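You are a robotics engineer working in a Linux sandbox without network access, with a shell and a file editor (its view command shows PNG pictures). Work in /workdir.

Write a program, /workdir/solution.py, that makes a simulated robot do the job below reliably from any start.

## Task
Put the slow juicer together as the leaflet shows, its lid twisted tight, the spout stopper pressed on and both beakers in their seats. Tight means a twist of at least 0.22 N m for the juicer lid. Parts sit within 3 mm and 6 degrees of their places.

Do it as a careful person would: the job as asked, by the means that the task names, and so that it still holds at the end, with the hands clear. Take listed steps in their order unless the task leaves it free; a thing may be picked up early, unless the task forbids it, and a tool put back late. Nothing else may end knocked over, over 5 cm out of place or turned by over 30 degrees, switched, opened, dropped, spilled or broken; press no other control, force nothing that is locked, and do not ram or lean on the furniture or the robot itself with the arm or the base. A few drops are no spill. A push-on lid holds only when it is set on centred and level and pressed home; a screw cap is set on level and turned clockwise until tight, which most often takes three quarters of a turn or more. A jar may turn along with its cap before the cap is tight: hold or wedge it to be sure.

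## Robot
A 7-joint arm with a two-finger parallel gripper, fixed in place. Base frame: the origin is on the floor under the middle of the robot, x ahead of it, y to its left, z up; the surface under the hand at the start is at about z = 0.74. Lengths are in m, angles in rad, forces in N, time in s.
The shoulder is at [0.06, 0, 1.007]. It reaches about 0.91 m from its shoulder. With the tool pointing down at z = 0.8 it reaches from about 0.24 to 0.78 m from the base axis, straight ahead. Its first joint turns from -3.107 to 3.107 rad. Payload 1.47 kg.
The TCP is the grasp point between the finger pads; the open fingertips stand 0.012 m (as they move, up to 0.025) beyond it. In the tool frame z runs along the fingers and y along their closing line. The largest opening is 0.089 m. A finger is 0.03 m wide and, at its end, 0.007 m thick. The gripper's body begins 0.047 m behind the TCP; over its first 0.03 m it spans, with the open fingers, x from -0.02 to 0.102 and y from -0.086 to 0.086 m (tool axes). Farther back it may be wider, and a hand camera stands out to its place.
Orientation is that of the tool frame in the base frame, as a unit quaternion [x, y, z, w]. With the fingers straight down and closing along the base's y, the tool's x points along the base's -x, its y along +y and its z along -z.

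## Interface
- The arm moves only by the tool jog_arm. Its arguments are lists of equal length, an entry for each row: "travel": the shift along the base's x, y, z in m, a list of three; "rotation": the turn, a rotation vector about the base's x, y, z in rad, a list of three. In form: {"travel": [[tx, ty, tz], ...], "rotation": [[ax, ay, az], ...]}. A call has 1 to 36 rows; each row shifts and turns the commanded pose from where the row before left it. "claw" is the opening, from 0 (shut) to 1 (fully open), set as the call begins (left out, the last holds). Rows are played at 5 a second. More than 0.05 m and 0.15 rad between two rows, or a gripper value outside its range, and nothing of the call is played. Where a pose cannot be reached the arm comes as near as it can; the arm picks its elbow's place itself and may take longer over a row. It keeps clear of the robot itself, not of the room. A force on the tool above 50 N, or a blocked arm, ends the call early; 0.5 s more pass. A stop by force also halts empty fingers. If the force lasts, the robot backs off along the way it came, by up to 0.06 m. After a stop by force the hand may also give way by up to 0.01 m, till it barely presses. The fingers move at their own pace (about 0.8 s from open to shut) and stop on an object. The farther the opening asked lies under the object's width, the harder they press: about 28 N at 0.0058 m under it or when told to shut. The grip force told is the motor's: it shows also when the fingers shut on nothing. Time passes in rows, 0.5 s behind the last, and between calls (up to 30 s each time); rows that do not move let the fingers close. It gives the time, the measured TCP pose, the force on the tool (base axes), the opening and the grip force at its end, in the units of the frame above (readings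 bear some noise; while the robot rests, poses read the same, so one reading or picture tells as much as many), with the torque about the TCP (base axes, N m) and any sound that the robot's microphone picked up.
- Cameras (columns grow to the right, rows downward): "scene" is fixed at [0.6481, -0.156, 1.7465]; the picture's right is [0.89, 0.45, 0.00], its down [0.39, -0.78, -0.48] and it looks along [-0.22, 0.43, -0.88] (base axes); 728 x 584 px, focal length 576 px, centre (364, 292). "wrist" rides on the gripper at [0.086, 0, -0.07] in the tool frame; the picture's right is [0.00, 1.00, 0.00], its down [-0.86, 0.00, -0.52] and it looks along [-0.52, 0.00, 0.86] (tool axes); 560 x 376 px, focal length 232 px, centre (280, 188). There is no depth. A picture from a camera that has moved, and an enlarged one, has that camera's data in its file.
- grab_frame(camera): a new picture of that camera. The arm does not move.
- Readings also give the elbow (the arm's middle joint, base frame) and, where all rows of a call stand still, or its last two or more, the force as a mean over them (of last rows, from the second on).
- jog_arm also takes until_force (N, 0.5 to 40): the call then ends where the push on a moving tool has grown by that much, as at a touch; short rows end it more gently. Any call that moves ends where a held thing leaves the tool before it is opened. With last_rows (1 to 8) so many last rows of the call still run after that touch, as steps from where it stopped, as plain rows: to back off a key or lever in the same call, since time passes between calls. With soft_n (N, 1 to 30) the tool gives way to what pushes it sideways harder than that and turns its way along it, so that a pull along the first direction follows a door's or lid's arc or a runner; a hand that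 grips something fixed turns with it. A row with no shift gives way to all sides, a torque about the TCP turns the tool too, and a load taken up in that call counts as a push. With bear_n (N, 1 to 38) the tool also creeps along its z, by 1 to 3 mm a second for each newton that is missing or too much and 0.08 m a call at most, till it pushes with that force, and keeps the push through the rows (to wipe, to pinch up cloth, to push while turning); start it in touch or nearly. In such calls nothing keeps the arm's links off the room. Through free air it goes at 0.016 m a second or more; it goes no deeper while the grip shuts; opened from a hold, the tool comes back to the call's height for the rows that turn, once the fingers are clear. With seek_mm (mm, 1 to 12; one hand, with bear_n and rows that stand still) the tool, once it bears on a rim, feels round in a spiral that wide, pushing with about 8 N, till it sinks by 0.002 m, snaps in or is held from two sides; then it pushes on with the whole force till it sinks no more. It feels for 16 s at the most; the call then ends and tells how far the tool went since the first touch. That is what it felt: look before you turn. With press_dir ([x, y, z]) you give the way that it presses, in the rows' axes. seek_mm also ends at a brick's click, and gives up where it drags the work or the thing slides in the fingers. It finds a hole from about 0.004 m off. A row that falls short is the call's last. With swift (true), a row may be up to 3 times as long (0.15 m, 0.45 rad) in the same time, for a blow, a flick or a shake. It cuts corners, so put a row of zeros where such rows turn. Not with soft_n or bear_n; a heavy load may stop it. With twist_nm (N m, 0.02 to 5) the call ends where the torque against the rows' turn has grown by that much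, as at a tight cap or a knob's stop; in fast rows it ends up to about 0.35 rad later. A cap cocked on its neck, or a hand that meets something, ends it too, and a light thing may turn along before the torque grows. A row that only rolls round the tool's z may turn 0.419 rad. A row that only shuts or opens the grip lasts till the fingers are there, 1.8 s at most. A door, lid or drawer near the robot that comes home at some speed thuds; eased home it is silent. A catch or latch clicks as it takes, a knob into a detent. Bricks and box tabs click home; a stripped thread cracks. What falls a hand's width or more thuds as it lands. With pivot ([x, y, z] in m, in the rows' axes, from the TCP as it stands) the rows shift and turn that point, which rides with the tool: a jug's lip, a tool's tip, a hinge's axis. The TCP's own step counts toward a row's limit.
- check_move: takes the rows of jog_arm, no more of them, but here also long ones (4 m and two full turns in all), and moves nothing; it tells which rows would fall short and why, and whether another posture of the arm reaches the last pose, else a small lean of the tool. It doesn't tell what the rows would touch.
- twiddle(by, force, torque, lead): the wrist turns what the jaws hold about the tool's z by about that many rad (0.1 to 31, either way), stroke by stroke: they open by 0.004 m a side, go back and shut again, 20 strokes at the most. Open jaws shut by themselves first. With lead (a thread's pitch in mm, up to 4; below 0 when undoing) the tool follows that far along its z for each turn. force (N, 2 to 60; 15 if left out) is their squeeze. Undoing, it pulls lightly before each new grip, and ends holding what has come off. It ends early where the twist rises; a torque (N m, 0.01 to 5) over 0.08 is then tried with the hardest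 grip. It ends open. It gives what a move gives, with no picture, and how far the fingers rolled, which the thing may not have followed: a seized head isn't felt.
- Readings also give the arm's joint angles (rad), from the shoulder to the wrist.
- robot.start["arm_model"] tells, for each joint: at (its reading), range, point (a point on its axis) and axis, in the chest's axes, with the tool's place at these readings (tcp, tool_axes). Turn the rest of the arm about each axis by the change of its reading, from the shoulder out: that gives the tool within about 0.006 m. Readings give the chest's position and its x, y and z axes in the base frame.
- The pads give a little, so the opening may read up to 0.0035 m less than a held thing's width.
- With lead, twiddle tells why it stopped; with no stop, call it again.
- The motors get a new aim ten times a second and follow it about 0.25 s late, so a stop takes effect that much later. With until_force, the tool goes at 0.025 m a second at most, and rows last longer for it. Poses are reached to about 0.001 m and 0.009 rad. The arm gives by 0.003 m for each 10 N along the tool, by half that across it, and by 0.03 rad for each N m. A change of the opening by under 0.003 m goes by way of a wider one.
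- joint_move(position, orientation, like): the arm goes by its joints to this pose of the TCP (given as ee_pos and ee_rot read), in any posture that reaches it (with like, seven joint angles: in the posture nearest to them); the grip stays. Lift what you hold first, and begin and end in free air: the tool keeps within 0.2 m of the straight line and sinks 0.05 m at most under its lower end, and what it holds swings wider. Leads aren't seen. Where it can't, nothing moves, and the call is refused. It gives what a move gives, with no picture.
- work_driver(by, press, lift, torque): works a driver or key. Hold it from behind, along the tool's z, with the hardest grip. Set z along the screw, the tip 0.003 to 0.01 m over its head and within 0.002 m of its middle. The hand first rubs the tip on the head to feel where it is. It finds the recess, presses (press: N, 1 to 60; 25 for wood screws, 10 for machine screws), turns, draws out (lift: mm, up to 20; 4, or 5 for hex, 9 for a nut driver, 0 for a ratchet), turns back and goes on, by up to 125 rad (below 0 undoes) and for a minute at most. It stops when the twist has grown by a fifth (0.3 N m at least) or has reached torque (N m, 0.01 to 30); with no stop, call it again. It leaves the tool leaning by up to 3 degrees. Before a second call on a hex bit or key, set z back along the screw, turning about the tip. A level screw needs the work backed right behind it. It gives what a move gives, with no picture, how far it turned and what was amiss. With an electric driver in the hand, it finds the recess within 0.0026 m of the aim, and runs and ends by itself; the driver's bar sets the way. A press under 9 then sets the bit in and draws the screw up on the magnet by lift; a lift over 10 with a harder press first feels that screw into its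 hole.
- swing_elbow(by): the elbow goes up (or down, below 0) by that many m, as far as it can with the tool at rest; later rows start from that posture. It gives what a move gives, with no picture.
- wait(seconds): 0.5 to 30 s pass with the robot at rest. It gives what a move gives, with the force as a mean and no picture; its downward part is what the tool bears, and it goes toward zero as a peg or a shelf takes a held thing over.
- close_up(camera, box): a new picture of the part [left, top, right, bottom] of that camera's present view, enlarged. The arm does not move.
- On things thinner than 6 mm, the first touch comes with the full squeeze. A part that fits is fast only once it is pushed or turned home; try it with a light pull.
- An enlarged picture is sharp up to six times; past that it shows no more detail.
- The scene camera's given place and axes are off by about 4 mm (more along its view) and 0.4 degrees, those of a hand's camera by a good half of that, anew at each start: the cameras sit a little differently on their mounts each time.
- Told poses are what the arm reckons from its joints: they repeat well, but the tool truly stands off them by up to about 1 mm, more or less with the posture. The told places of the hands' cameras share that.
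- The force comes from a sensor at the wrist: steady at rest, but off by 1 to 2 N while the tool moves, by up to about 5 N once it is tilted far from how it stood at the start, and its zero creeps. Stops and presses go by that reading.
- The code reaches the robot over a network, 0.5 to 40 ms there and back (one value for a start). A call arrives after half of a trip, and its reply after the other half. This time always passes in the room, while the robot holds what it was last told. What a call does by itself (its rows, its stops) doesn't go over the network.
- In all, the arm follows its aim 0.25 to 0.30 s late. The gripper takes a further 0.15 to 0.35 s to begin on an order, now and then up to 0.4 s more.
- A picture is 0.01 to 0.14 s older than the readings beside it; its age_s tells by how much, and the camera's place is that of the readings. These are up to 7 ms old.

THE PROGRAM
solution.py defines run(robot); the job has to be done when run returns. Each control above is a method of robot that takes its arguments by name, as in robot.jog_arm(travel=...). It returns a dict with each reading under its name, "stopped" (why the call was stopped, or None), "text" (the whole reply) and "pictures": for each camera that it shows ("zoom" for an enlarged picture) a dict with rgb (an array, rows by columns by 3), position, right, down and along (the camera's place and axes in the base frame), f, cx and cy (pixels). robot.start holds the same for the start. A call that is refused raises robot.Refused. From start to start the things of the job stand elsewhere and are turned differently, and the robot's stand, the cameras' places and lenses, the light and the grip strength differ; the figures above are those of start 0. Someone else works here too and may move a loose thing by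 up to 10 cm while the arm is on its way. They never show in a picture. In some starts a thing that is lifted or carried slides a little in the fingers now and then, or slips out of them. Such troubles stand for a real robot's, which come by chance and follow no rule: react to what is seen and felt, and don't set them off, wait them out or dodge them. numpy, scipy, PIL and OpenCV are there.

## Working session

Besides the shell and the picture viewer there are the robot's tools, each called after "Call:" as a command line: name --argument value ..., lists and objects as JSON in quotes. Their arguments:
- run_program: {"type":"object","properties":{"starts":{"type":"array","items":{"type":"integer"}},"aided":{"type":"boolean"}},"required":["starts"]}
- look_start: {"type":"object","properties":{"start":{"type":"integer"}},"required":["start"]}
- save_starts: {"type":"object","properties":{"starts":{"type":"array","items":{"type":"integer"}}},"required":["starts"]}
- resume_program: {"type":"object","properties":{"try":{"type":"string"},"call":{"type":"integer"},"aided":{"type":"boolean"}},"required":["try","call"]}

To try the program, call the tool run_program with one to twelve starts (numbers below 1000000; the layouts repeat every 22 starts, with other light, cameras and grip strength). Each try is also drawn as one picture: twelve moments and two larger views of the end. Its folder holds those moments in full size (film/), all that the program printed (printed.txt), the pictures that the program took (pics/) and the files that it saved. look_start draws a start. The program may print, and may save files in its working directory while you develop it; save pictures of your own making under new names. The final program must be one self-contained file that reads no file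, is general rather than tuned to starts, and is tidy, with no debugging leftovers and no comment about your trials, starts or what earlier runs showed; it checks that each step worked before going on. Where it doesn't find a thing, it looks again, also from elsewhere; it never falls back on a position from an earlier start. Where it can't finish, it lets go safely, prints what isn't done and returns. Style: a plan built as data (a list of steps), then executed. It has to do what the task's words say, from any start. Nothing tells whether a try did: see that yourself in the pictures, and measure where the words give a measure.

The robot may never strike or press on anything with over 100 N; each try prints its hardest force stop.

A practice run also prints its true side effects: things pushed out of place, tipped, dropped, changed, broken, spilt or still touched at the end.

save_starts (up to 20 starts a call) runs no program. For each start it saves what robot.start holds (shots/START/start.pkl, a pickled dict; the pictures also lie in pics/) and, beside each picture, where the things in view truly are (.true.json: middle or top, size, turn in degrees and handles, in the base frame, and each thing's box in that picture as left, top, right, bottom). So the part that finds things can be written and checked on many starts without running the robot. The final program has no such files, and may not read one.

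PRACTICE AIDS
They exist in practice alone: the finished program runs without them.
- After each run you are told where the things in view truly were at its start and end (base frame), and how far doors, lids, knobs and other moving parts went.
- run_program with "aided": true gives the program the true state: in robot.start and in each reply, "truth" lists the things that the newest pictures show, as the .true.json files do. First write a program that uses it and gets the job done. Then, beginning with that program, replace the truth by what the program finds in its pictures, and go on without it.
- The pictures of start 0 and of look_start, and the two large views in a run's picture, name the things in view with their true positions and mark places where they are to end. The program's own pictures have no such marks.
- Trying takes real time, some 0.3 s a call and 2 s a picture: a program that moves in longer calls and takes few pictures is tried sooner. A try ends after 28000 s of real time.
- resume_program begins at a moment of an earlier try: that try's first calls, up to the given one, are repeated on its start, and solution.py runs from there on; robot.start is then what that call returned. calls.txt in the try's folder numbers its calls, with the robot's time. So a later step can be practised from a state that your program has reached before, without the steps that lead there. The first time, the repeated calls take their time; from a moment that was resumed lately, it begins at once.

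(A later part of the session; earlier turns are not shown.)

```bash
cd /workdir; cat dev/parts.py dev/plan.py dev/arm.py dev/bench.py
```

```text
# ---------------------------------------------------------------- the things (sizes in mm)

TABLE = 0.74


def arc(radius, start, end, count, centre=(0, 0)):
    return [(centre[0] + radius * np.cos(t), centre[1] + radius * np.sin(t))
            for t in np.radians(np.linspace(start, end, count + 1))]


def mirrored(corners):
    return [(x, -y) for x, y in corners[::-1]]


def tube(inner, outer, bottom, top, **look):
    return Turned([(inner, bottom), (outer, bottom), (outer, top), (inner, top)], **look)


def beaker(**look):
    return Shape(Turned([(0, 0), (31.7, 0), (36, 80), (33, 80), (29, 4), (0, 4)], **look))


PLATE = arc(43, 0, 90, 4, (108.3, 20.4)) + arc(30.6, 90, 180, 4, (-120.7, 32.8))
COLLAR = arc(61.3, 13.7, 159.9, 8) + arc(53.7, 159.9, 13.7, 8)
BASE = Shape(tube(0, 61.2, 13, 115.5), Prism(PLATE + mirrored(PLATE), 3, 13), tube(0, 5.7, 115.5, 151),
             Prism(COLLAR, 115.5, 123.6), Prism(mirrored(COLLAR), 115.5, 123.6),
             tube(33.3, 36.6, 12.8, 13.1, x=106.3), tube(33.3, 36.6, 12.8, 13.1, x=-106.3))
PULP_BEAKER = beaker()
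JUICE_BEAKER = beaker(clear=True)
SIEVE = Shape(Turned([(0, 0), (20, 0), (28, 19), (38, 19), (38, 21.2), (29.4, 21.2), (29.4, 31), (26.3, 31),
                      (26.3, 21), (18.3, 1.5), (0, 1.5)]))
BOWL = Shape(Turned([(0, 0), (52.6, 0), (53, 55), (49.7, 55), (49.2, 5.3), (0, 5.3)], clear=True),
             block(-83.8, -51.7, -16.6, 16.6, 0, 19.7), tube(6.8, 9.7, 5.3, 19),
             block(-89.8, -83.8, 13.6, 16.8, 0, 21.5), block(-89.8, -83.8, -16.8, -13.6, 0, 21.5),
             block(-93.7, -89.8, 9.3, 16.8, 0, 21.5), block(-93.7, -89.8, -16.8, -9.3, 0, 21.5),
             block(50, 97.8, -11.3, 11.3, 0, 15.8, clear=True), tube(0, 5.4, 15.8, 26, x=85.9))
STOPPER = Shape(Turned([(0, 0), (10.4, 0), (10.4, 19), (9.2, 20), (0, 20)]))
GATE = Shape(block(-2, 2, -13, 13, 0, 36))
STAND = Shape(block(3, 20, -20, 20, 0, 13), block(-20, -3, -20, 20, 0, 13), block(-3, 3, -20, 20, 0, 4, drawn=False))
RING = Shape(tube(10.5, 16, 0, 12))
CAGE = Shape(tube(43, 47, 55, 66), tube(37.8, 47, 0, 6))
BASKET = Shape(Turned([(17, 0), (29.6, 0), (38.7, 63), (40.7, 63), (40.7, 82), (37.4, 82), (37.4, 63), (36, 63),
                       (26.6, 4), (17, 4)]))
AUGER = Shape(Turned([(0, 50), (22.2, 50), (22.2, 58), (8.6, 66.5), (8.6, 82.7), (7.3, 84), (0, 84)]),
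              Turned([(0, 0), (20, 0), (25, 8), (29, 49), (0, 49)], drawn=False))
LID = Shape(Turned([(0, 0), (57, 0), (57, 12), (53.5, 12), (53.5, 62.8), (20, 62.8), (20, 100), (16, 100),
                    (16, 59.5), (0, 59.5)], clear=True))
HOPPER = Shape(Turned([(20.3, 0), (24.2, 0), (24.2, 15), (45, 40), (42, 40), (21.5, 17.4), (15.7, 17.4),
                       (15.7, 14.5), (20.3, 14.5)]))
PUSHER = Shape(Turned([(0, 0), (13, 0), (14.4, 1.5), (14.4, 45.4), (19, 45.4), (19, 48), (10.9, 48), (10.9, 84),
                       (9, 86), (0, 86)]))
LEAFLET = Shape(slab([(-95, 0), (-94, 0), (57, 263), (56, 264)], 212, drawn=False),
                slab([(-95, 0), (95, 0), (56.7, 264)], 212))

# ---------------------------------------------------------------- the plan

# A grip closes on a width, between two heights. With a radius it pinches a wall there, which may slope outward.
Grip = namedtuple("Grip", "width low high radius slope spare azimuths", defaults=(0, 0, 7, (0,)))
# turns: how many ways round a thing fits its seat. rest: how high its foot stands over the table.
Part = namedtuple("Part", "shape colours grip turns rest seen", defaults=(None, 24, 0, 0.33))
# seat: the part's place on its carrier (x, z). entry: how far over that it first meets other parts.
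Step = namedtuple("Step", "action part carrier seat entry", defaults=(None, None, None))

PARTS = {
    "base": Part(BASE, ["cream", "black"], turns=1),
    "leaflet": Part(LEAFLET, ["print"], turns=1, seen=0.45),
    "stand": Part(STAND, ["paper", "paper"], turns=2),
    "pulp beaker": Part(PULP_BEAKER, ["black"], Grip(71, 52, 80)),
    "juice beaker": Part(JUICE_BEAKER, ["teal"], Grip(71, 52, 80)),
    "sieve": Part(SIEVE, ["green"], Grip(58.8, 22.7, 31)),
    "bowl": Part(BOWL, ["teal", "black"], Grip(5.8, 27, 55, radius=50, azimuths=[a + b for a in range(-75, 76, 15) for b in (0, 180)]), turns=1),
    "stopper": Part(STOPPER, ["orange"], Grip(20.8, 5, 19, spare=6)),
    "gate": Part(GATE, ["yellow"], Grip(26, 21.5, 36, spare=6), turns=2, rest=4),
    "ring": Part(RING, ["red"], Grip(32, 4.5, 12, spare=3.5)),
    "cage": Part(CAGE, ["green", "green"], Grip(6.8, 53, 66, radius=43.6, spare=5)),
    "basket": Part(BASKET, ["black"], Grip(81.4, 68.5, 82)),
    "auger": Part(AUGER, ["brown"], Grip(17.2, 69.5, 83)),
    "lid": Part(LID, ["teal"], Grip(40, 72, 100)),
    "hopper": Part(HOPPER, ["cream"], Grip(5, 25, 40, radius=29.6, slope=41, spare=5)),
    "pusher": Part(PUSHER, ["black"], Grip(21.8, 66, 85, spare=5)),
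}

PLAN = [
    Step("survey", "the table"),
    Step("set in", "pulp beaker", "base", (-106.3, 13), 3),
    Step("set in", "juice beaker", "base", (106.3, 13), 3),
    Step("set in", "sieve", "juice beaker", (0, 62), 18),
    Step("set in", "bowl", "base", (0, 115), 36),
    Step("press on", "stopper", "bowl", (85.9, 15.8), 11),
    Step("set in", "gate", "bowl", (-86.8, 3), 19),
    Step("set in", "ring", "bowl", (0, 5.3), 50),
    Step("set in", "cage", "bowl", (0, 5.3), 50),
    Step("set in", "basket", "bowl", (0, 5.3), 66),
    Step("set in", "auger", "basket", (0, 14), 68),
    Step("set in", "lid", "bowl", (0, 51.5), 52),
    Step("tighten", "lid", "bowl", (0, 47.4)),
    Step("set in", "hopper", "lid", (0, 85.5), 15),
    Step("set in", "pusher", "hopper", (0, -28), 68),
    Step("stand clear", "of the juicer"),
]
# ---------------------------------------------------------------- hand and arm

SHOULDER = np.array([0.06, 0.0, 1.007])
UPPER_ARM, FOREARM = 0.2977, 0.3512
FULL_GAP = 0.089
PAD_HALF_WIDTH = 15.5 * MM
DOWN = np.diag([1.0, -1.0, -1.0])

PALM = (Laid(Prism([(-21, -47), (21, -47), (38, -153), (-38, -153)], -52, 52), pose(R=turn([np.pi / 2, 0, 0]))),
        tube(0, 40, -250, -153), block(76, 108, -13, 13, -96, -62, clear=True),
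        block(36, 80, -5, 5, -124, -85, clear=True),
        block(-56, -33, -20, 20, -117, -77))


class Trouble(Exception):
    """A step did not go as planned and has to be taken up again."""


def fingertip(gap):
    """How far the fingertips stand beyond the TCP at this opening."""
    return (np.sqrt(55 ** 2 - (gap / MM / 2 - 8.9) ** 2) - 30) * MM


@lru_cache(None)
def hand_at(gap_mm):
    h, t = gap_mm / 2, fingertip(gap_mm * MM) / MM
    swing = np.arcsin(35.5 / 55) - np.arcsin((h - 8.9) / 55)
    y, z = 35 + 52 * np.cos(swing) - 22 * np.sin(swing), -90 + 52 * np.sin(swing) + 22 * np.cos(swing)
    outlines = [([(h, t), (h + 7, t), (h + 7, t - 38), (h, t - 38)], 15.5),
                ([(h + 7, t - 7), (h + 14, t - 7), (h + 16, t - 38), (h + 7, t - 38)], 13),
                ([(h + 3, t - 38), (h + 18, t - 38), (y, z + 3), (y, z - 5), (35, -90), (14, -75)], 14)]
    return Shape(*PALM, *(slab([(side * a, b) for a, b in corners], half)
                          for corners, half in outlines for side in (1, -1)))


def hand(gap):
    return hand_at(int(np.clip(round(gap / MM), 0, 89)))


def bearing(point):
    return float(np.arctan2(point[1] - SHOULDER[1], point[0] - SHOULDER[0]))


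def span(point):
    return float(np.hypot(point[0] - SHOULDER[0], point[1] - SHOULDER[1]))


Posture = namedtuple("Posture", "elbow wrist stretch bend roll")


def posture(T):
    """How the arm stands, elbow up, with its tool at T."""
    z = T[:3, 2]
    flange = T[:3, 3] - 0.247 * z - SHOULDER
    forearm = flange
    for _ in range(5):
        out = unit(forearm - (forearm @ z) * z)
        wrist = flange - 0.076 * out
        stretch = np.linalg.norm(wrist)
        d = np.clip(stretch, 0.1, UPPER_ARM + FOREARM - 1e-4)
        level = unit(wrist * [1, 1, 0])
        slope = np.arcsin(wrist[2] / stretch) - np.arccos((FOREARM ** 2 + d ** 2 - UPPER_ARM ** 2) / (2 * FOREARM * d))
        forearm = np.cos(slope - 0.2225) * level + np.sin(slope - 0.2225) * UP
    elbow = wrist - FOREARM * (np.cos(slope) * level + np.sin(slope) * UP)
    return Posture(elbow + SHOULDER, wrist + SHOULDER, stretch, np.arccos(forearm @ z),
                   np.arctan2(out @ T[:3, 1] * -1, out @ T[:3, 0]))


def reachable(T):
    arm = posture(T)
    return 0.2 < arm.stretch < 0.64 and 0.22 < arm.bend < 2.7 and abs(arm.roll) < 2.85


def polar(T):
    """A tool pose as bearing, distance and height, with its lean and roll as seen along that bearing."""
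    angle = bearing(T[:3, 3])
    R = turn([0, 0, -angle]) @ T[:3, :3] @ DOWN
    lean = unit(np.cross(UP, R[:, 2])) * np.arccos(np.clip(R[2, 2], -1, 1))
    return np.array([angle, span(T[:3, 3]), T[2, 3], lean[0], lean[1], yaw_of(turn(-lean) @ R)])


def from_polar(angle, distance, height, lean_x=0.0, lean_y=0.0, roll=0.0):
    position = [SHOULDER[0] + distance * np.cos(angle), SHOULDER[1] + distance * np.sin(angle), height]
    return pose(position, turn([0, 0, angle]) @ turn([lean_x, lean_y, 0]) @ turn([0, 0, roll]) @ DOWN)


def sweep(corners, step=0.04, twist=0.125):
    """Tool poses along a way through polar corners, starting and ending gently."""
    corners = np.array(corners)
    legs = np.diff(corners, axis=0)
    shift = np.linalg.norm(np.c_[legs[:, 0] * np.maximum(corners[1:, 1], corners[:-1, 1]), legs[:, 1:3]], axis=1)
    spin = np.hypot(legs[:, 0] + legs[:, 5], np.linalg.norm(legs[:, 3:5], axis=1))
    poses = []
    for start, leg, rows in zip(corners, legs, np.maximum(shift / step, spin / twist)):
        if rows > 0.003:
            pace = np.r_[0.5, np.ones(int(np.ceil(rows - 1))), 0.5]
            poses += [from_polar(*(start + share * leg)) for share in np.cumsum(pace) / pace.sum()]
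    return poses


def within_reach(T, height=None, distance=np.inf):
    """T at this height and no farther out than this, drawn in until the arm can reach it."""
    place = polar(T)
    place[1:3] = min(place[1], distance), place[2] if height is None else height
    while place[1] > 0.3 and posture(from_polar(*place)).stretch > 0.63:
        place[1] -= 5 * MM
    return from_polar(*place)


def body(tool, gap, step):
    """Points on the hand and along the forearm, and the radius that each one stands for."""
    arm = posture(tool)
    links = np.r_[np.linspace(apply(tool, [0, 0, -0.247]), arm.wrist, 3), np.linspace(arm.wrist, arm.elbow, 9)]
    skin = apply(tool, hand(gap).surface(step))
    return np.r_[skin, links], np.r_[np.zeros(len(skin)), np.full(len(links), 0.055)]


class Arm:
    """Moves the tool along given poses and takes the hand camera's pictures."""

    def __init__(self, robot):
        self.robot = robot
        self.reading = robot.start
        self.correction = np.eye(4)
        self.offsets = []
        self.heard = ""
        self.rested = True
        self.wide = View(robot.start["pictures"]["wrist"])
        self.align(self.wide)
        self.aim = self.tool

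    def told(self):
        return pose(self.reading["ee_pos"], Rotation.from_quat(self.reading["ee_rot"]).as_matrix())

    def align(self, view):
        """Keeps the readings of the tool's pose in step with the finer ones that come with pictures."""
        self.tool, told = view.tool, self.told()
        self.offsets.append(np.r_[view.tool[:3, 3] - told[:3, 3], rotvec(view.tool[:3, :3] @ told[:3, :3].T)])

    def take(self, reading, aim):
        """Takes in a reply. The joints stick a little, so the commanded pose is trusted more than one reading."""
        self.reading, self.rested = reading, False
        self.heard += " " + str(reading.get("heard") or "")
        offset, told = np.median(self.offsets, 0), self.told()
        self.tool = pose(told[:3, 3] + offset[:3], turn(offset[3:]) @ told[:3, :3])
        sound = not reading["stopped"] and apart(aim, self.tool) < 2.5 * MM
        self.aim = between(aim, self.tool, 0.3) if sound else self.tool

    @property
    def gap(self):
        return self.reading["finger_gap"]

    @property
    def twist(self):
        return self.reading["moment"][2]

    def follow(self, poses, **how):
        """Plays the poses as rows; tells whether they ended at the force or the twist that was asked for."""
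        for first in range(0, len(poses), 36):
            rows = [self.aim, *poses[first:first + 36]]
            self.take(self.robot.jog_arm(
                travel=[(b - a)[:3, 3].tolist() for a, b in zip(rows, rows[1:])],
                rotation=[rotvec(b[:3, :3] @ a[:3, :3].T).round(9).tolist() for a, b in zip(rows, rows[1:])],
                **how), rows[-1])
            if self.reading["stopped"]:
                if "asked" not in self.reading["stopped"]:
                    raise Trouble(self.reading["stopped"].split(";")[0])
                return True
        return False

    def line(self, goal, step=0.02, **how):
        rows = int(max(apart(self.aim, goal) / step, angle_between(self.aim, goal) / 0.08)) + 1
        return self.follow([between(self.aim, goal, (k + 1) / rows) for k in range(rows)], **how)

    def settle(self, goal):
        """Goes to a goal close by; a small bob frees the joints as long as the tool stands beside it."""
        self.line(goal, 0.01)
        for _ in range(3):
            if np.linalg.norm((self.tool - goal)[:2, 3]) > 0.45 * MM:
                self.follow([shifted(goal, 4 * MM * UP), goal])

    def claw(self, gap):
        self.follow([self.aim], claw=float(np.clip(gap / FULL_GAP, 0, 1)))

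    def look(self, points=None):
        """A picture of the hand's camera, enlarged round these points if there are any."""
        if not self.rested:
            self.take(self.robot.wait(seconds=0.5), self.aim)
            self.rested = True
        if points is None:
            picture = self.robot.grab_frame(camera="wrist")["pictures"]["wrist"]
        else:
            whole = self.wide.size
            pixels = self.wide.project(points, self.tool @ CAMERA_MOUNT @ self.correction)
            low, high = (np.clip(p, 0, whole) for p in (pixels.min(0), pixels.max(0)))
            size = whole * np.clip(np.max((high - low + 16) / whole), 0.2, 1)
            corner = np.clip((low + high - size) / 2, 0, whole - size)
            box = [int(round(c)) for c in (*corner, *(corner + size))]
            picture = self.robot.close_up(camera="wrist", box=box)["pictures"]["zoom"]
        view = View(picture, self.correction)
        self.align(view)
        view.hand = [(hand(self.gap), view.tool)]
        return view

# ---------------------------------------------------------------- what is known of the table

ON_TABLE = np.array([10 * MM, 10 * MM, 0.5 * MM, 0, 0, 0.1])
ON_CARRIER = np.array([3 * MM, 3 * MM, 1 * MM, 0.003, 0.003, 0.02])
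ROUGHLY = np.array([20 * MM, 20 * MM, 4 * MM, 0, 0, 0.2])
IN_SEAT = np.array([3 * MM, 3 * MM, 3 * MM, 0.03, 0.03, 0.05])


class Bench:
    """The poses of the things, which of them is seated on which, and which have to be looked for."""

    def __init__(self):
        self.poses = {}
        self.carriers = {}
        self.lost = set(PARTS) - {"stand"}
        self.feet = []

    def riders(self, name):
        return [n for rider, carrier in self.carriers.items() if carrier == name for n in (rider, *self.riders(rider))]

    def move(self, name, T):
        """Gives a thing a new pose; what is seated on it goes along."""
        for rider in self.riders(name):
            self.poses[rider] = T @ inverse(self.poses[name]) @ self.poses[rider]
        self.poses[name] = T

    def found(self, name, T):
        self.move(name, T)
        self.lost.discard(name)
        self.feet.append(T[:2, 3])
        if name == "gate" and lean_of(T) < 0.1:
            self.poses["stand"] = shifted(T, -PARTS[name].rest * MM * UP)

    def seat(self, step):
        carrier = self.poses[step.carrier]
        return upright(apply(carrier, np.array([step.seat[0], 0, step.seat[1]]) * MM), yaw_of(carrier))

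    def things(self, *without):
        return [(PARTS[name].shape, T) for name, T in self.poses.items() if name not in {*without, *self.lost}]

    def top(self):
        """The height of the juicer as far as it is built."""
        return max(self.poses[n][2, 3] + PARTS[n].shape.height for n in ["base", *self.carriers])

    def rooms(self, points, radii, *without):
        """The room between these balls and each thing near them."""
        rooms = [0.05]
        low, high = points.min(0) - 0.1, points.max(0) + 0.1
        for shape, T in self.things(*without):
            middle = apply(T, shape.middle)
            if np.linalg.norm(middle - np.clip(middle, low, high)) < shape.radius:
                local = apply(inverse(T), points)
                near = np.all(np.abs(local - shape.middle) < shape.half + radii[:, None] + 0.04, 1)
                if near.any():
                    rooms.append((shape.distance(local[near]) - radii[near]).min())
        return np.array(rooms)

    def fit(self, view, name, T, sigmas, spans=np.zeros(6), frame=None):
        """Where the view shows a thing near T, and the share of its edges that it shows there."""
        part = PARTS[name]
        if frame is None:
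            frame = T
            sigmas, spans = (np.r_[v[:5], v[5] * (part.turns < 24)] for v in (sigmas, spans))
        view.blinds = self.things(name)
        kept = refine(view, part.shape, T, frame, sigmas)
        step = max(1.0 * MM, max(spans[:3]) / 12)
        others = [refine(view, part.shape, start, frame, sigmas, (2 * step, 1.2 * MM, 0.7 * MM))
                  for start in (search(view, part.shape, T, frame, spans, step) if np.any(spans) else ())]
        return max([kept, *others], key=lambda fit: fit[1] + 0.02 * (fit is kept))
```

```bash
cd /workdir; cat dev/hunt.py dev/ways.py dev/spy.py dev/aid.py dev/off.py lg.sh sub.py
```

```text
# ---------------------------------------------------------------- looking for things by their colour

# Brightness, red over green and blue over green (logarithms) beside the table's own, and how much each varies.
COLOURS = {
    "table": ((0, 0, 0), (0.17, 0.028, 0.022)),
    "floor": ((-0.05, 0.33, -0.35), (0.25, 0.06, 0.07)),
    "teal": ((-0.33, 0, -0.09), (0.2, 0.045, 0.04)),
    "black": ((-1.1, 0.06, -0.03), (0.35, 0.09, 0.08)),
    "green": ((-0.4, -0.26, -0.6), (0.4, 0.12, 0.22)),
    "yellow": ((-0.1, 0.27, -0.95), (0.4, 0.1, 0.35)),
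    "red": ((-0.35, 0.9, -0.08), (0.4, 0.25, 0.1)),
    "orange": ((-0.15, 0.7, -0.65), (0.3, 0.15, 0.2)),
    "brown": ((-0.6, 0.46, -0.35), (0.3, 0.1, 0.1)),
    "cream": ((0.25, 0.18, -0.25), (0.35, 0.05, 0.07)),
    "paper": ((0.2, 0.16, -0.16), (0.35, 0.04, 0.04)),
}
COMPASS = np.array(arc(1, 0, 337.5, 15))


def colour_maps(view):
    """For each colour, how well every pixel agrees with it. The table is the bluest large surface in view."""
    logs = np.log(cv2.GaussianBlur(view.rgb, (0, 0), 0.7) + 6)
    marks = np.dstack([logs.mean(2), logs[..., 0] - logs[..., 1], logs[..., 2] - logs[..., 1]])
    blueness = cv2.blur(marks[..., 2] - marks[..., 1], (5, 5))
    blue = np.float32(blueness > np.percentile(blueness, 92) - 0.08)[..., None]
    marks -= np.median(marks[blue[..., 0] > 0], 0)
    marks -= cv2.blur(marks * blue, (121, 121)) / (cv2.blur(blue, (121, 121))[..., None] + 0.02)
    agree = {name: (1 + np.sum(((marks - np.float32(mean)) / np.float32(spread)) ** 2, 2) / 6) ** -4
             for name, (mean, spread) in COLOURS.items()}
    maps = {name: np.float32(a / (a + agree["floor"] + agree["table"] * (name != "table") + 0.03)) for name, a in agree.items()}
    paper = cv2.blur(maps["paper"], (15, 15))
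    ink = (cv2.blur(marks[..., 0], (7, 7)) - marks[..., 0] > 0.05) & (maps["table"] < 0.2)
    maps["print"] = np.minimum(cv2.blur(np.float32(ink), (15, 15)) / 0.08, 1) * (paper > 0.5)
    return maps


def likeness(view, maps, part, poses, margin):
    """How well the colours in and round the part's outline agree with the view, at each of these poses."""
    def pixels(points):
        return view.project(points @ poses[:, :3, :3].transpose(0, 2, 1) + poses[:, None, :3, 3])

    step = part.shape.radius / 4
    outline = pixels(part.shape.surface(step))
    extent = outline @ COMPASS.T
    round_it = np.take_along_axis(outline, extent.argmax(1)[..., None], 1)
    round_it = round_it + COMPASS * (2 + margin * view.scale(poses[:, :3, 3]))[:, None, None]
    inside = np.prod([np.mean(sample(maps[colour], patch) * view.contains(patch), 1) for colour, patch in
                      ((colour, pixels(solid.surface(step))) for colour, solid in zip(part.colours, part.shape.solids))], 0)
    alike = np.max([sample(maps[colour], round_it) for colour in part.colours], 0).mean(1)
    on_table = np.minimum(0.2 + 2 * sample(maps["table"], round_it).mean(1), 1)
    return inside ** (1 / len(part.colours)) * (1 - alike) * on_table


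def candidates(view, maps, bench, name):
    """The poses on the table for which the view's colours speak most."""
    part = PARTS[name]
    step = max(3 * MM, part.shape.radius / 9)
    x, y = np.meshgrid(np.arange(-0.3, 1.0, step), np.arange(-0.3, 1.0, step))
    feet = np.c_[x.ravel(), y.ravel(), np.full(x.size, TABLE + part.rest * MM)]
    middles = feet + part.shape.middle[2] * UP
    pixels = view.project(middles).reshape(*x.shape, 2)
    size = int(part.shape.radius * view.f / (view.eye[2] - TABLE)) + 3
    keep = (view.contains(pixels) & (sample(cv2.blur(maps[part.colours[0]], (size, size)), pixels) > 0.1)
            & (sample(cv2.blur(maps["table"], (4 * size, 4 * size)), pixels) > (0.1 if size > 30 else 0.25))).ravel()
    for shape, T in view.hand + bench.things("stand", *bench.riders(name)):
        local = apply(inverse(T), middles[keep])
        keep[keep] = (shape.distance(local) > 0) & ~shape.hides(local, apply(inverse(T), view.eye), 0)
    yaws = np.arange(0, 2 * np.pi / part.turns, max(1.5 * step, 8 * MM) / part.shape.radius) if part.turns < 24 else [0]
    poses = np.tile([upright((0, 0, 0), yaw) for yaw in yaws], (keep.sum(), 1, 1))
    poses[:, :3, 3] = np.repeat(feet[keep], len(yaws), 0)
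    if name == "leaflet":
        poses = poses[np.sum(poses[:, :2, 1] * unit(poses[:, :2, 3]), 1) > 0.7]
    if not len(poses):
        return []
    scores = np.concatenate([likeness(view, maps, part, chunk, step)
                             for chunk in np.array_split(poses, len(poses) // 2000 + 1)])
    return [poses[i] for i in peaks(poses[:, :2, 3], scores, part.shape.radius, 3) if scores[i] > 0.42]

# ---------------------------------------------------------------- grasps and ways

CEILING = TABLE + 0.125
LIFT = 45 * MM
TILTS = np.radians([0, 8, 16, 24, 32, 40])

# pose: the tool in the part's frame. away: the way out of the grasp, in the same frame.
Grasp = namedtuple("Grasp", "pose away width opening depth tilt")


def grasps(grip):
    """The ways to take a part, with the hand tilted ever more about its closing line."""
    width, depth = grip.width * MM, (grip.high - grip.low) / np.cos(np.radians(grip.slope)) * MM
    for tilt, azimuth, side in product(TILTS, grip.azimuths, (1, -1) if grip.radius else (1,)):
        wall = upright((0, 0, 0), np.radians(azimuth)) @ pose(
            [0, side * grip.radius * MM, grip.low * MM], turn([-side * np.radians(grip.slope), 0, 0]))
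        R = turn([0, -tilt, 0]) @ DOWN
        back = np.clip(0.3 * depth / max(np.tan(tilt), 1e-3), 6 * MM, PAD_HALF_WIDTH * np.cos(tilt))
        tcp = [-back, 0, 0] + PAD_HALF_WIDTH * R[:, 0] - fingertip(width - 2 * MM) * R[:, 2]
        yield Grasp(wall @ pose(tcp, R), wall[:3, 2], width, min(width + 2 * grip.spare * MM, FULL_GAP), depth, tilt)


def strain(tool):
    """What it costs the arm to stand at this pose; endless where it cannot."""
    arm = posture(tool)
    if not (0.21 < arm.stretch < 0.636 and 0.28 < arm.bend < 2.6 and abs(arm.roll) < 2.6):
        return np.inf
    return (max(arm.stretch - 0.60, 0) / 0.03) ** 2 + (max(0.27 - arm.stretch, 0) / 0.05) ** 2 + 0.1 * arm.roll ** 2


def crowding(rooms, wanted):
    return np.inf if rooms.min() < 1.0 * MM else float(np.sum((3 * np.maximum(1 - rooms / wanted, 0) ** 2) ** 2))


def best_turn(bench, name, grasp, T, rise, limit=np.inf, turns=None):
    """The cost and the pose of the part, turned about its axis, that suit this grasp best at T."""
    turns = turns or PARTS[name].turns
    options = []
    for k in range(turns):
        turned = T @ upright((0, 0, 0), 2 * np.pi * k / turns)
        tool = turned @ grasp.pose
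        options.append((max(strain(tool), strain(shifted(tool, rise * UP))), k, turned))
    best = limit, None
    for cost, _, turned in sorted(options):
        if cost >= best[0]:
            break
        tool, away = turned @ grasp.pose, turned[:3, :3] @ grasp.away
        points, radii = body(tool, grasp.opening, 5 * MM)
        shifts = [k * grasp.depth * away for k in (0, 0.5, 1)] + [k * rise * UP for k in (0.33, 0.67, 1)]
        cost += crowding(bench.rooms(np.concatenate([points + s for s in shifts]), np.tile(radii, 6), name), 0.02)
        if cost < best[0]:
            best = cost, turned
    return best if best[1] is not None else (np.inf, None)


def best_grasp(bench, name, goals):
    """The grasp that serves best where the part lies and at the goals (pose, rise), and the part's pose for it."""
    best = np.inf, None, None
    for grasp in grasps(PARTS[name].grip):
        cost = (grasp.tilt / 0.25) ** 2
        for T, rise in (*goals, (bench.poses[name], LIFT)):
            if cost < best[0]:
                more, turned = best_turn(bench, name, grasp, T, rise, best[0] - cost)
                cost += more
        if cost < best[0]:
            best = cost, grasp, turned
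    return best[1:]


def best_spot(bench, name, grasp):
    """A free place between the spots where things have stood, at which the held part can be set down."""
    shape, hull = PARTS[name].shape, cv2.convexHull(np.float32(bench.feet))
    spots = []
    for angle, distance in product(np.arange(-0.2, 1.8, 0.05), np.arange(0.42, 0.66, 0.03)):
        foot = from_polar(angle, distance, TABLE)[:3, 3]
        if cv2.pointPolygonTest(hull, tuple(foot[:2]), True) > 0.02:
            room = min(s.distance(apply(inverse(T), foot + np.outer([0.005, 0.05, 0.1], UP))).min()
                       for s, T in bench.things(name)) - np.linalg.norm(shape.half[:2])
            spots.append((abs(distance - 0.52) / 4 - min(room, 0.1), len(spots), foot, room))
    for _, _, foot, room in sorted(spots)[:20]:
        _, T = best_turn(bench, name, grasp, upright(foot), LIFT, turns=24)
        if room > 0 and T is not None:
            return T
    raise Trouble(f"there is no free place for the {name}")


def best_stroke(bench, name):
    """The grasp, the part's pose at the start and the angle of the longest clockwise turn that the arm can give."""
    middle = bench.poses[name][:3, 3]
    starts = [upright(middle, bearing(middle) + angle) for angle in np.arange(2.4, -2.5, -0.2)]
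    for grasp in grasps(PARTS[name].grip):
        free = [T for T in starts if np.isfinite(strain(shifted(T @ grasp.pose, (grasp.depth + 15 * MM) * UP)))]
        if len(free) > 6:
            return grasp, free[0], 0.2 * (len(free) - 1)
    raise Trouble(f"the arm cannot turn the {name} where it stands")


def best_way(bench, start, goal, gap, load, floor):
    """Tool poses from start to goal that keep clear of everything; load is (name, its pose in the tool) or None."""
    carried = apply(load[1], PARTS[load[0]].shape.surface(10 * MM)) if load else np.zeros((0, 3))
    lowest = min(apply(T, np.r_[hand(gap).surface(12 * MM), carried])[:, 2].min() - T[2, 3] for T in (start, goal))
    level = max(start[2, 3], goal[2, 3], floor - lowest)
    ways = []
    for rise, distance in product((0, 0.04, 0.08, 0.13, 0.19), (np.inf, 0.58, 0.48, 0.38)):
        way = sweep([polar(T) for T in (start, within_reach(start, level + rise, distance),
                                        within_reach(goal, level + rise, distance), goal)])
        ways.append((0.1 * len(way) + 5 * rise, len(ways), way))
    best = np.inf, None
    for cost, _, way in sorted(ways):
        if cost >= best[0]:
            break
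        for tool in way[:-1]:
            points, radii = body(tool, gap, 12 * MM)
            rooms = bench.rooms(np.r_[points, apply(tool, carried)], np.r_[radii, np.zeros(len(carried))],
                                *(load[:1] if load else ()))
            price = crowding(rooms, 0.04) + (0 if reachable(tool) else 100)
            cost += min(price, 200) if apart(start, tool) < 0.03 else price
            if cost >= best[0]:
                break
        else:
            best = cost, way
    if best[1] is None:
        raise Trouble("there is no free way for the arm")
    return best[1]


def nearest_turn(name, T, like):
    """T turned about its axis, as far as the part's symmetry allows, to come nearest to another pose."""
    turns, angle = PARTS[name].turns, yaw_of(inverse(T) @ like)
    if turns < 24:
        angle = np.round(angle * turns / (2 * np.pi)) * 2 * np.pi / turns
    return T @ upright((0, 0, 0), angle)

import pickle, time, os, traceback
np.set_printoptions(precision=2, suppress=True, linewidth=200)
T0 = time.time(); LAST = {'n': 0, 'truth': {}, 'fit': 0}
LOG = open('log.txt', 'w')
def log(*a): print(*a, file=LOG, flush=True)
_print = print
def print(*a, **k):
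    _print(*a, **k)
    if 'file' not in k: _print(*a, file=LOG, flush=True)
class Spy:
    def __init__(s, r): s.r = r; s.start = r.start; s.Refused = r.Refused
    def __getattr__(s, k):
        f = getattr(s.r, k)
        def g(**a):
            r = f(**a); LAST['n'] += 1
            if r.get('pictures') and 'truth' in r: LAST['truth'] = _truth(r)
            if k not in ('wait', 'close_up', 'grab_frame', 'check_move'):
                o = ' '.join(f'{x}={a[x]:.2f}' if isinstance(a[x], float) else f'{x}={a[x]}' for x in a if x not in ('travel', 'rotation', 'orientation', 'like', 'position'))
                extra = [l for l in r['text'].split('\n') if not l.startswith(('t:', 'ee_', 'wrist_f', 'moment', 'finger_', 'joint', 'elbow', 'stopped', 'heard', 'chest', 'mean force')) and l.strip()]
                log(f"  #{LAST['n']} {k[:5]} t={r['t']} n={len(a.get('travel', []))} {o}", (np.array(r['ee_pos']) * 1e3).round(1).tolist(), 'F', r['wrist_force'], 'M', r['moment'], 'gap', round(r['finger_gap'] * 1e3, 1), r['finger_force'], 'q37', r['joint angles'][2], r['joint angles'][6], ('HEARD ' + str(r['heard'])) if r.get('heard') else '', 'STOP ' + r['stopped'][11:60] if r['stopped'] else '', ('XTRA ' + ' | '.join(extra)[:200]) if extra else '')
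            return r
        return g
def _note(self, *a): log('   ', *[x * 1e3 if isinstance(x, np.ndarray) and abs(x).max() < 1.0 else round(x * 1e3, 2) if isinstance(x, float) else x for x in a])
Job.note = _note
_fit = Bench.fit
def _spyfit(self, view, name, T, sigmas, spans=np.zeros(6), frame=None):
    t = time.time(); T2, share = _fit(self, view, name, T, sigmas, spans, frame); views = [view]; LAST['fit'] += 1
    fr = T if frame is None else frame; d = inverse(fr) @ T2 @ inverse(T) @ fr
    e = LAST['truth'].get(name); tr = ''
    f1 = lambda a: '[' + ' '.join(f'{x:.1f}' for x in a) + ']'
    if e: tr = f"err {f1((apply(T2, PARTS[name].shape.middle + ([0, 0, -0.002] if name == 'base' else 0)) - e['centre']) * 1e3)} tilt {e['tilt']}/{np.degrees(lean_of(T2)):.1f}" + (f" yaw {e['yaw']}/{np.degrees(yaw_of(T2)):.1f}" if PARTS[name].turns < 24 else '')
    log(f"  fit{LAST['fit']} {name} {share:.2f} d", f1(d[:3, 3] * 1e3), f1(np.degrees(rotvec(d[:3, :3]))), 'at', f1((T2[:3, 3] - TABLE * UP) * 1e3), f'{time.time()-t:.1f}s', tr)
    v = views[0]
    im = np.ascontiguousarray(np.clip(255 * (v.rgb / np.percentile(v.rgb, 99.5)) ** 0.7, 0, 255).astype(np.uint8)[..., ::-1])
    p, _ = v.trace(PARTS[name].shape, T2)
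    for u in v.project(apply(T2, p)): cv2.circle(im, (int(u[0] * 16), int(u[1] * 16)), 12, (255, 0, 255), -1, cv2.LINE_AA, 4)
    cv2.putText(im, f"{LAST['fit']} {name} {share:.2f}", (4, 16), 0, 0.5, (0, 255, 255), 1)
    cv2.imwrite(f"fit{LAST['fit']:03d}.jpg", im, [cv2.IMWRITE_JPEG_QUALITY, 88])
    pickle.dump(dict(views=[dict(rgb=v.rgb.astype(np.uint8), told=v.told, camera=v.camera, f=v.f, centre=v.centre, gap=LAST.get('gap')) for v in views], name=name, T=T, T2=T2, share=share, sigmas=sigmas, spans=spans, frame=frame, poses=dict(self.poses), truth=LAST['truth']), open(f"fit{LAST['fit']:03d}.pkl", 'wb'))
    return T2, share
Bench.fit = _spyfit
_look = Arm.look
def _spylook(self, points=None):
    v = _look(self, points); LAST['gap'] = self.gap
    if points is None: pickle.dump(dict(views=[dict(rgb=v.rgb.astype(np.uint8), told=v.told, camera=v.camera, f=v.f, centre=v.centre, gap=self.gap)], truth=LAST['truth']), open(f"wide{LAST['n']:03d}.pkl", 'wb')); log(f"  wide{LAST['n']:03d}")
    return v
Arm.look = _spylook

TRUE = {'juicer base':'base','juice beaker':'juice beaker','pulp beaker':'pulp beaker','juice sieve':'sieve','juicer bowl':'bowl','pulp gate':'gate','sealing ring':'ring','wiper cage':'cage','strainer basket':'basket','juicer auger':'auger','feed hopper':'hopper','food pusher':'pusher','spout stopper':'stopper','juicer lid':'lid','small drying stand':'stand','slow juicer leaflet':'leaflet'}
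def _truth(reply):
    t = reply.get('truth') or []
    t = t['things'] if isinstance(t, dict) else t
    return {TRUE[e['name']]: e for e in t if e['name'] in TRUE}
_carry = carry_out
def carry_out(job, step, errors):
    k = PLAN.index(step)
    if RESUME and 'done' not in LAST:
        st = pickle.load(open(RESUME, 'rb'))
        if k < st['step']: return True
        LAST['done'] = 1; LAST['n'] += st['n']; job.arm.correction = st['corr']; job.bench.__dict__.update(st['bench'])
    if k > LASTSTEP: return True
    log('==', k, step.action, step.part, 'call', LAST['n'], job.arm.reading['t'], round(time.time()-T0))
    pickle.dump(dict(step=k, n=LAST['n'], corr=job.arm.correction, bench=job.bench.__dict__), open(f'state{k}.pkl', 'wb'))
    return _carry(job, step, errors)
_run = run
def run(robot):
    robot = Spy(robot)
    if RESUME:
        robot.start = {**robot.wait(seconds=0.5), 'pictures': robot.grab_frame(camera='wrist')['pictures']}
    try: _run(robot)
    except Exception: traceback.print_exc(file=__import__('sys').stdout)
    print('real', round(time.time()-T0))
import sys; sys.path[:0]=['/workdir','/workdir/dev']
from lib import *
from mont import mont
globals().update(load(*os.environ.get('MODS','geom vision').split()))
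np.set_printoptions(precision=2,suppress=True,linewidth=200)
def bright(rgb):
    im=np.asarray(rgb,np.float32); return np.ascontiguousarray(np.clip(255*(im/np.percentile(im,99.5))**0.7,0,255).astype(np.uint8)[...,::-1])
def overlay(v,items,s=1.5,txt=None):
    im=cv2.resize(bright(v.rgb),None,fx=s,fy=s,interpolation=cv2.INTER_CUBIC)
    for k,(shape,T) in enumerate(items):
        p,n=v.trace(shape,T)
        for u in (v.project(apply(T,p))+0.5)*s-0.5:
            cv2.circle(im,(int(u[0]*16),int(u[1]*16)),14,[(255,0,255),(0,255,255),(0,0,255),(255,255,0)][k%4],-1,cv2.LINE_AA,4)
    if txt: cv2.putText(im,txt,(4,18),0,0.55,(0,255,255),2)
    return im
def ring(r0,r1,z0,z1,**k): return Turned([(r0,z0),(r1,z0),(r1,z1),(r0,z1)],**k)
def hough(views,T,rmax,zmax,cx=0,cy=0,cell=0.25):
    r=np.arange(1,rmax,cell)*MM; z=np.arange(-3,zmax,cell)*MM; t=np.linspace(0,2*np.pi,120,endpoint=False)
    o=np.c_[np.cos(t),np.sin(t),0*t]; H=np.zeros((len(z),len(r)))
    for v in views:
        du,dv=v.slopes(0.5)
        for i,zz in enumerate(z):
            P=r[:,None,None]*o+[cx*MM,cy*MM,zz]; u=v.project(apply(T,P)); a=unit(v.project(apply(T,P+1e-4*np.cross(UP,o)))-u)
            A,B=sample(du,u),sample(dv,u)
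            ac=np.linalg.norm(-A*a[...,1:]+B*a[...,:1],axis=2); al=np.linalg.norm(A*a[...,:1]+B*a[...,1:],axis=2)
            H[i]+=np.mean(np.maximum(ac-2*al,0)/(ac+0.8)*v.contains(u),1)
    return r,z,H/len(views)
def ortho(v,T,z,x0,x1,y0,y1,k,grid=10):
    a,b=np.meshgrid(np.arange(x0,x1,1/k),np.arange(y1,y0,-1/k))
    im=bright(sample(v.rgb,v.project(apply(T,np.stack([a,b,0*a+z],-1)*MM))))
    for g in range(-300,300,grid):
        if x0<=g<x1: im[::4,int((g-x0)*k)]=(0,255,255 if g%50==0 else 0)
        if y0<g<=y1: im[int((y1-g)*k),::4]=(0,255,255 if g%50==0 else 0)
    return im
def loadfit(run,n,start='*',kind='fit'):
    d=pickle.load(open(glob.glob(f'/workdir/runs/{run:03d}_start{start}')[0]+f'/{kind}{n:03d}.pkl','rb')); V=[]
    for w in d['views']:
        t=w['told']; v=View(dict(right=t[:3,0],down=t[:3,1],along=t[:3,2],position=t[:3,3],f=w['f'],cx=w['centre'][0]+.5,cy=w['centre'][1]+.5,rgb=w['rgb'])); v.camera=w['camera']
        if 'hand' in globals() and w['gap'] is not None: v.hand=[(hand(w['gap']),v.tool)]
        V.append(v)
    d['views']=V; d['v']=V[0]; return d
#!/bin/bash
# lg.sh run_start (e.g. 15_7) [from-pattern] [count] [width]: compact log
f=/workdir/runs/$(printf %03d ${1%_*})_start${1#*_}/log.txt
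if [ -n "$2" ]; then grep -A${3:-30} -m1 -- "$2" $f | cut -c1-${4:-210}; else grep -E "^[^ ]|fit|STOP|XTRA|HEARD|^    |wide" $f | cut -c1-150; fi
def sub(f,a,b):
    f='/workdir/dev/'+f; s=open(f).read(); assert s.count(a)==1,(f,a,s.count(a)); open(f,'w').write(s.replace(a,b))
def between(f,a,b,new):
    f='/workdir/dev/'+f; s=open(f).read(); i=s.index(a); j=s.index(b,i+1) if b else len(s); open(f,'w').write(s[:i]+new+s[j:])
```

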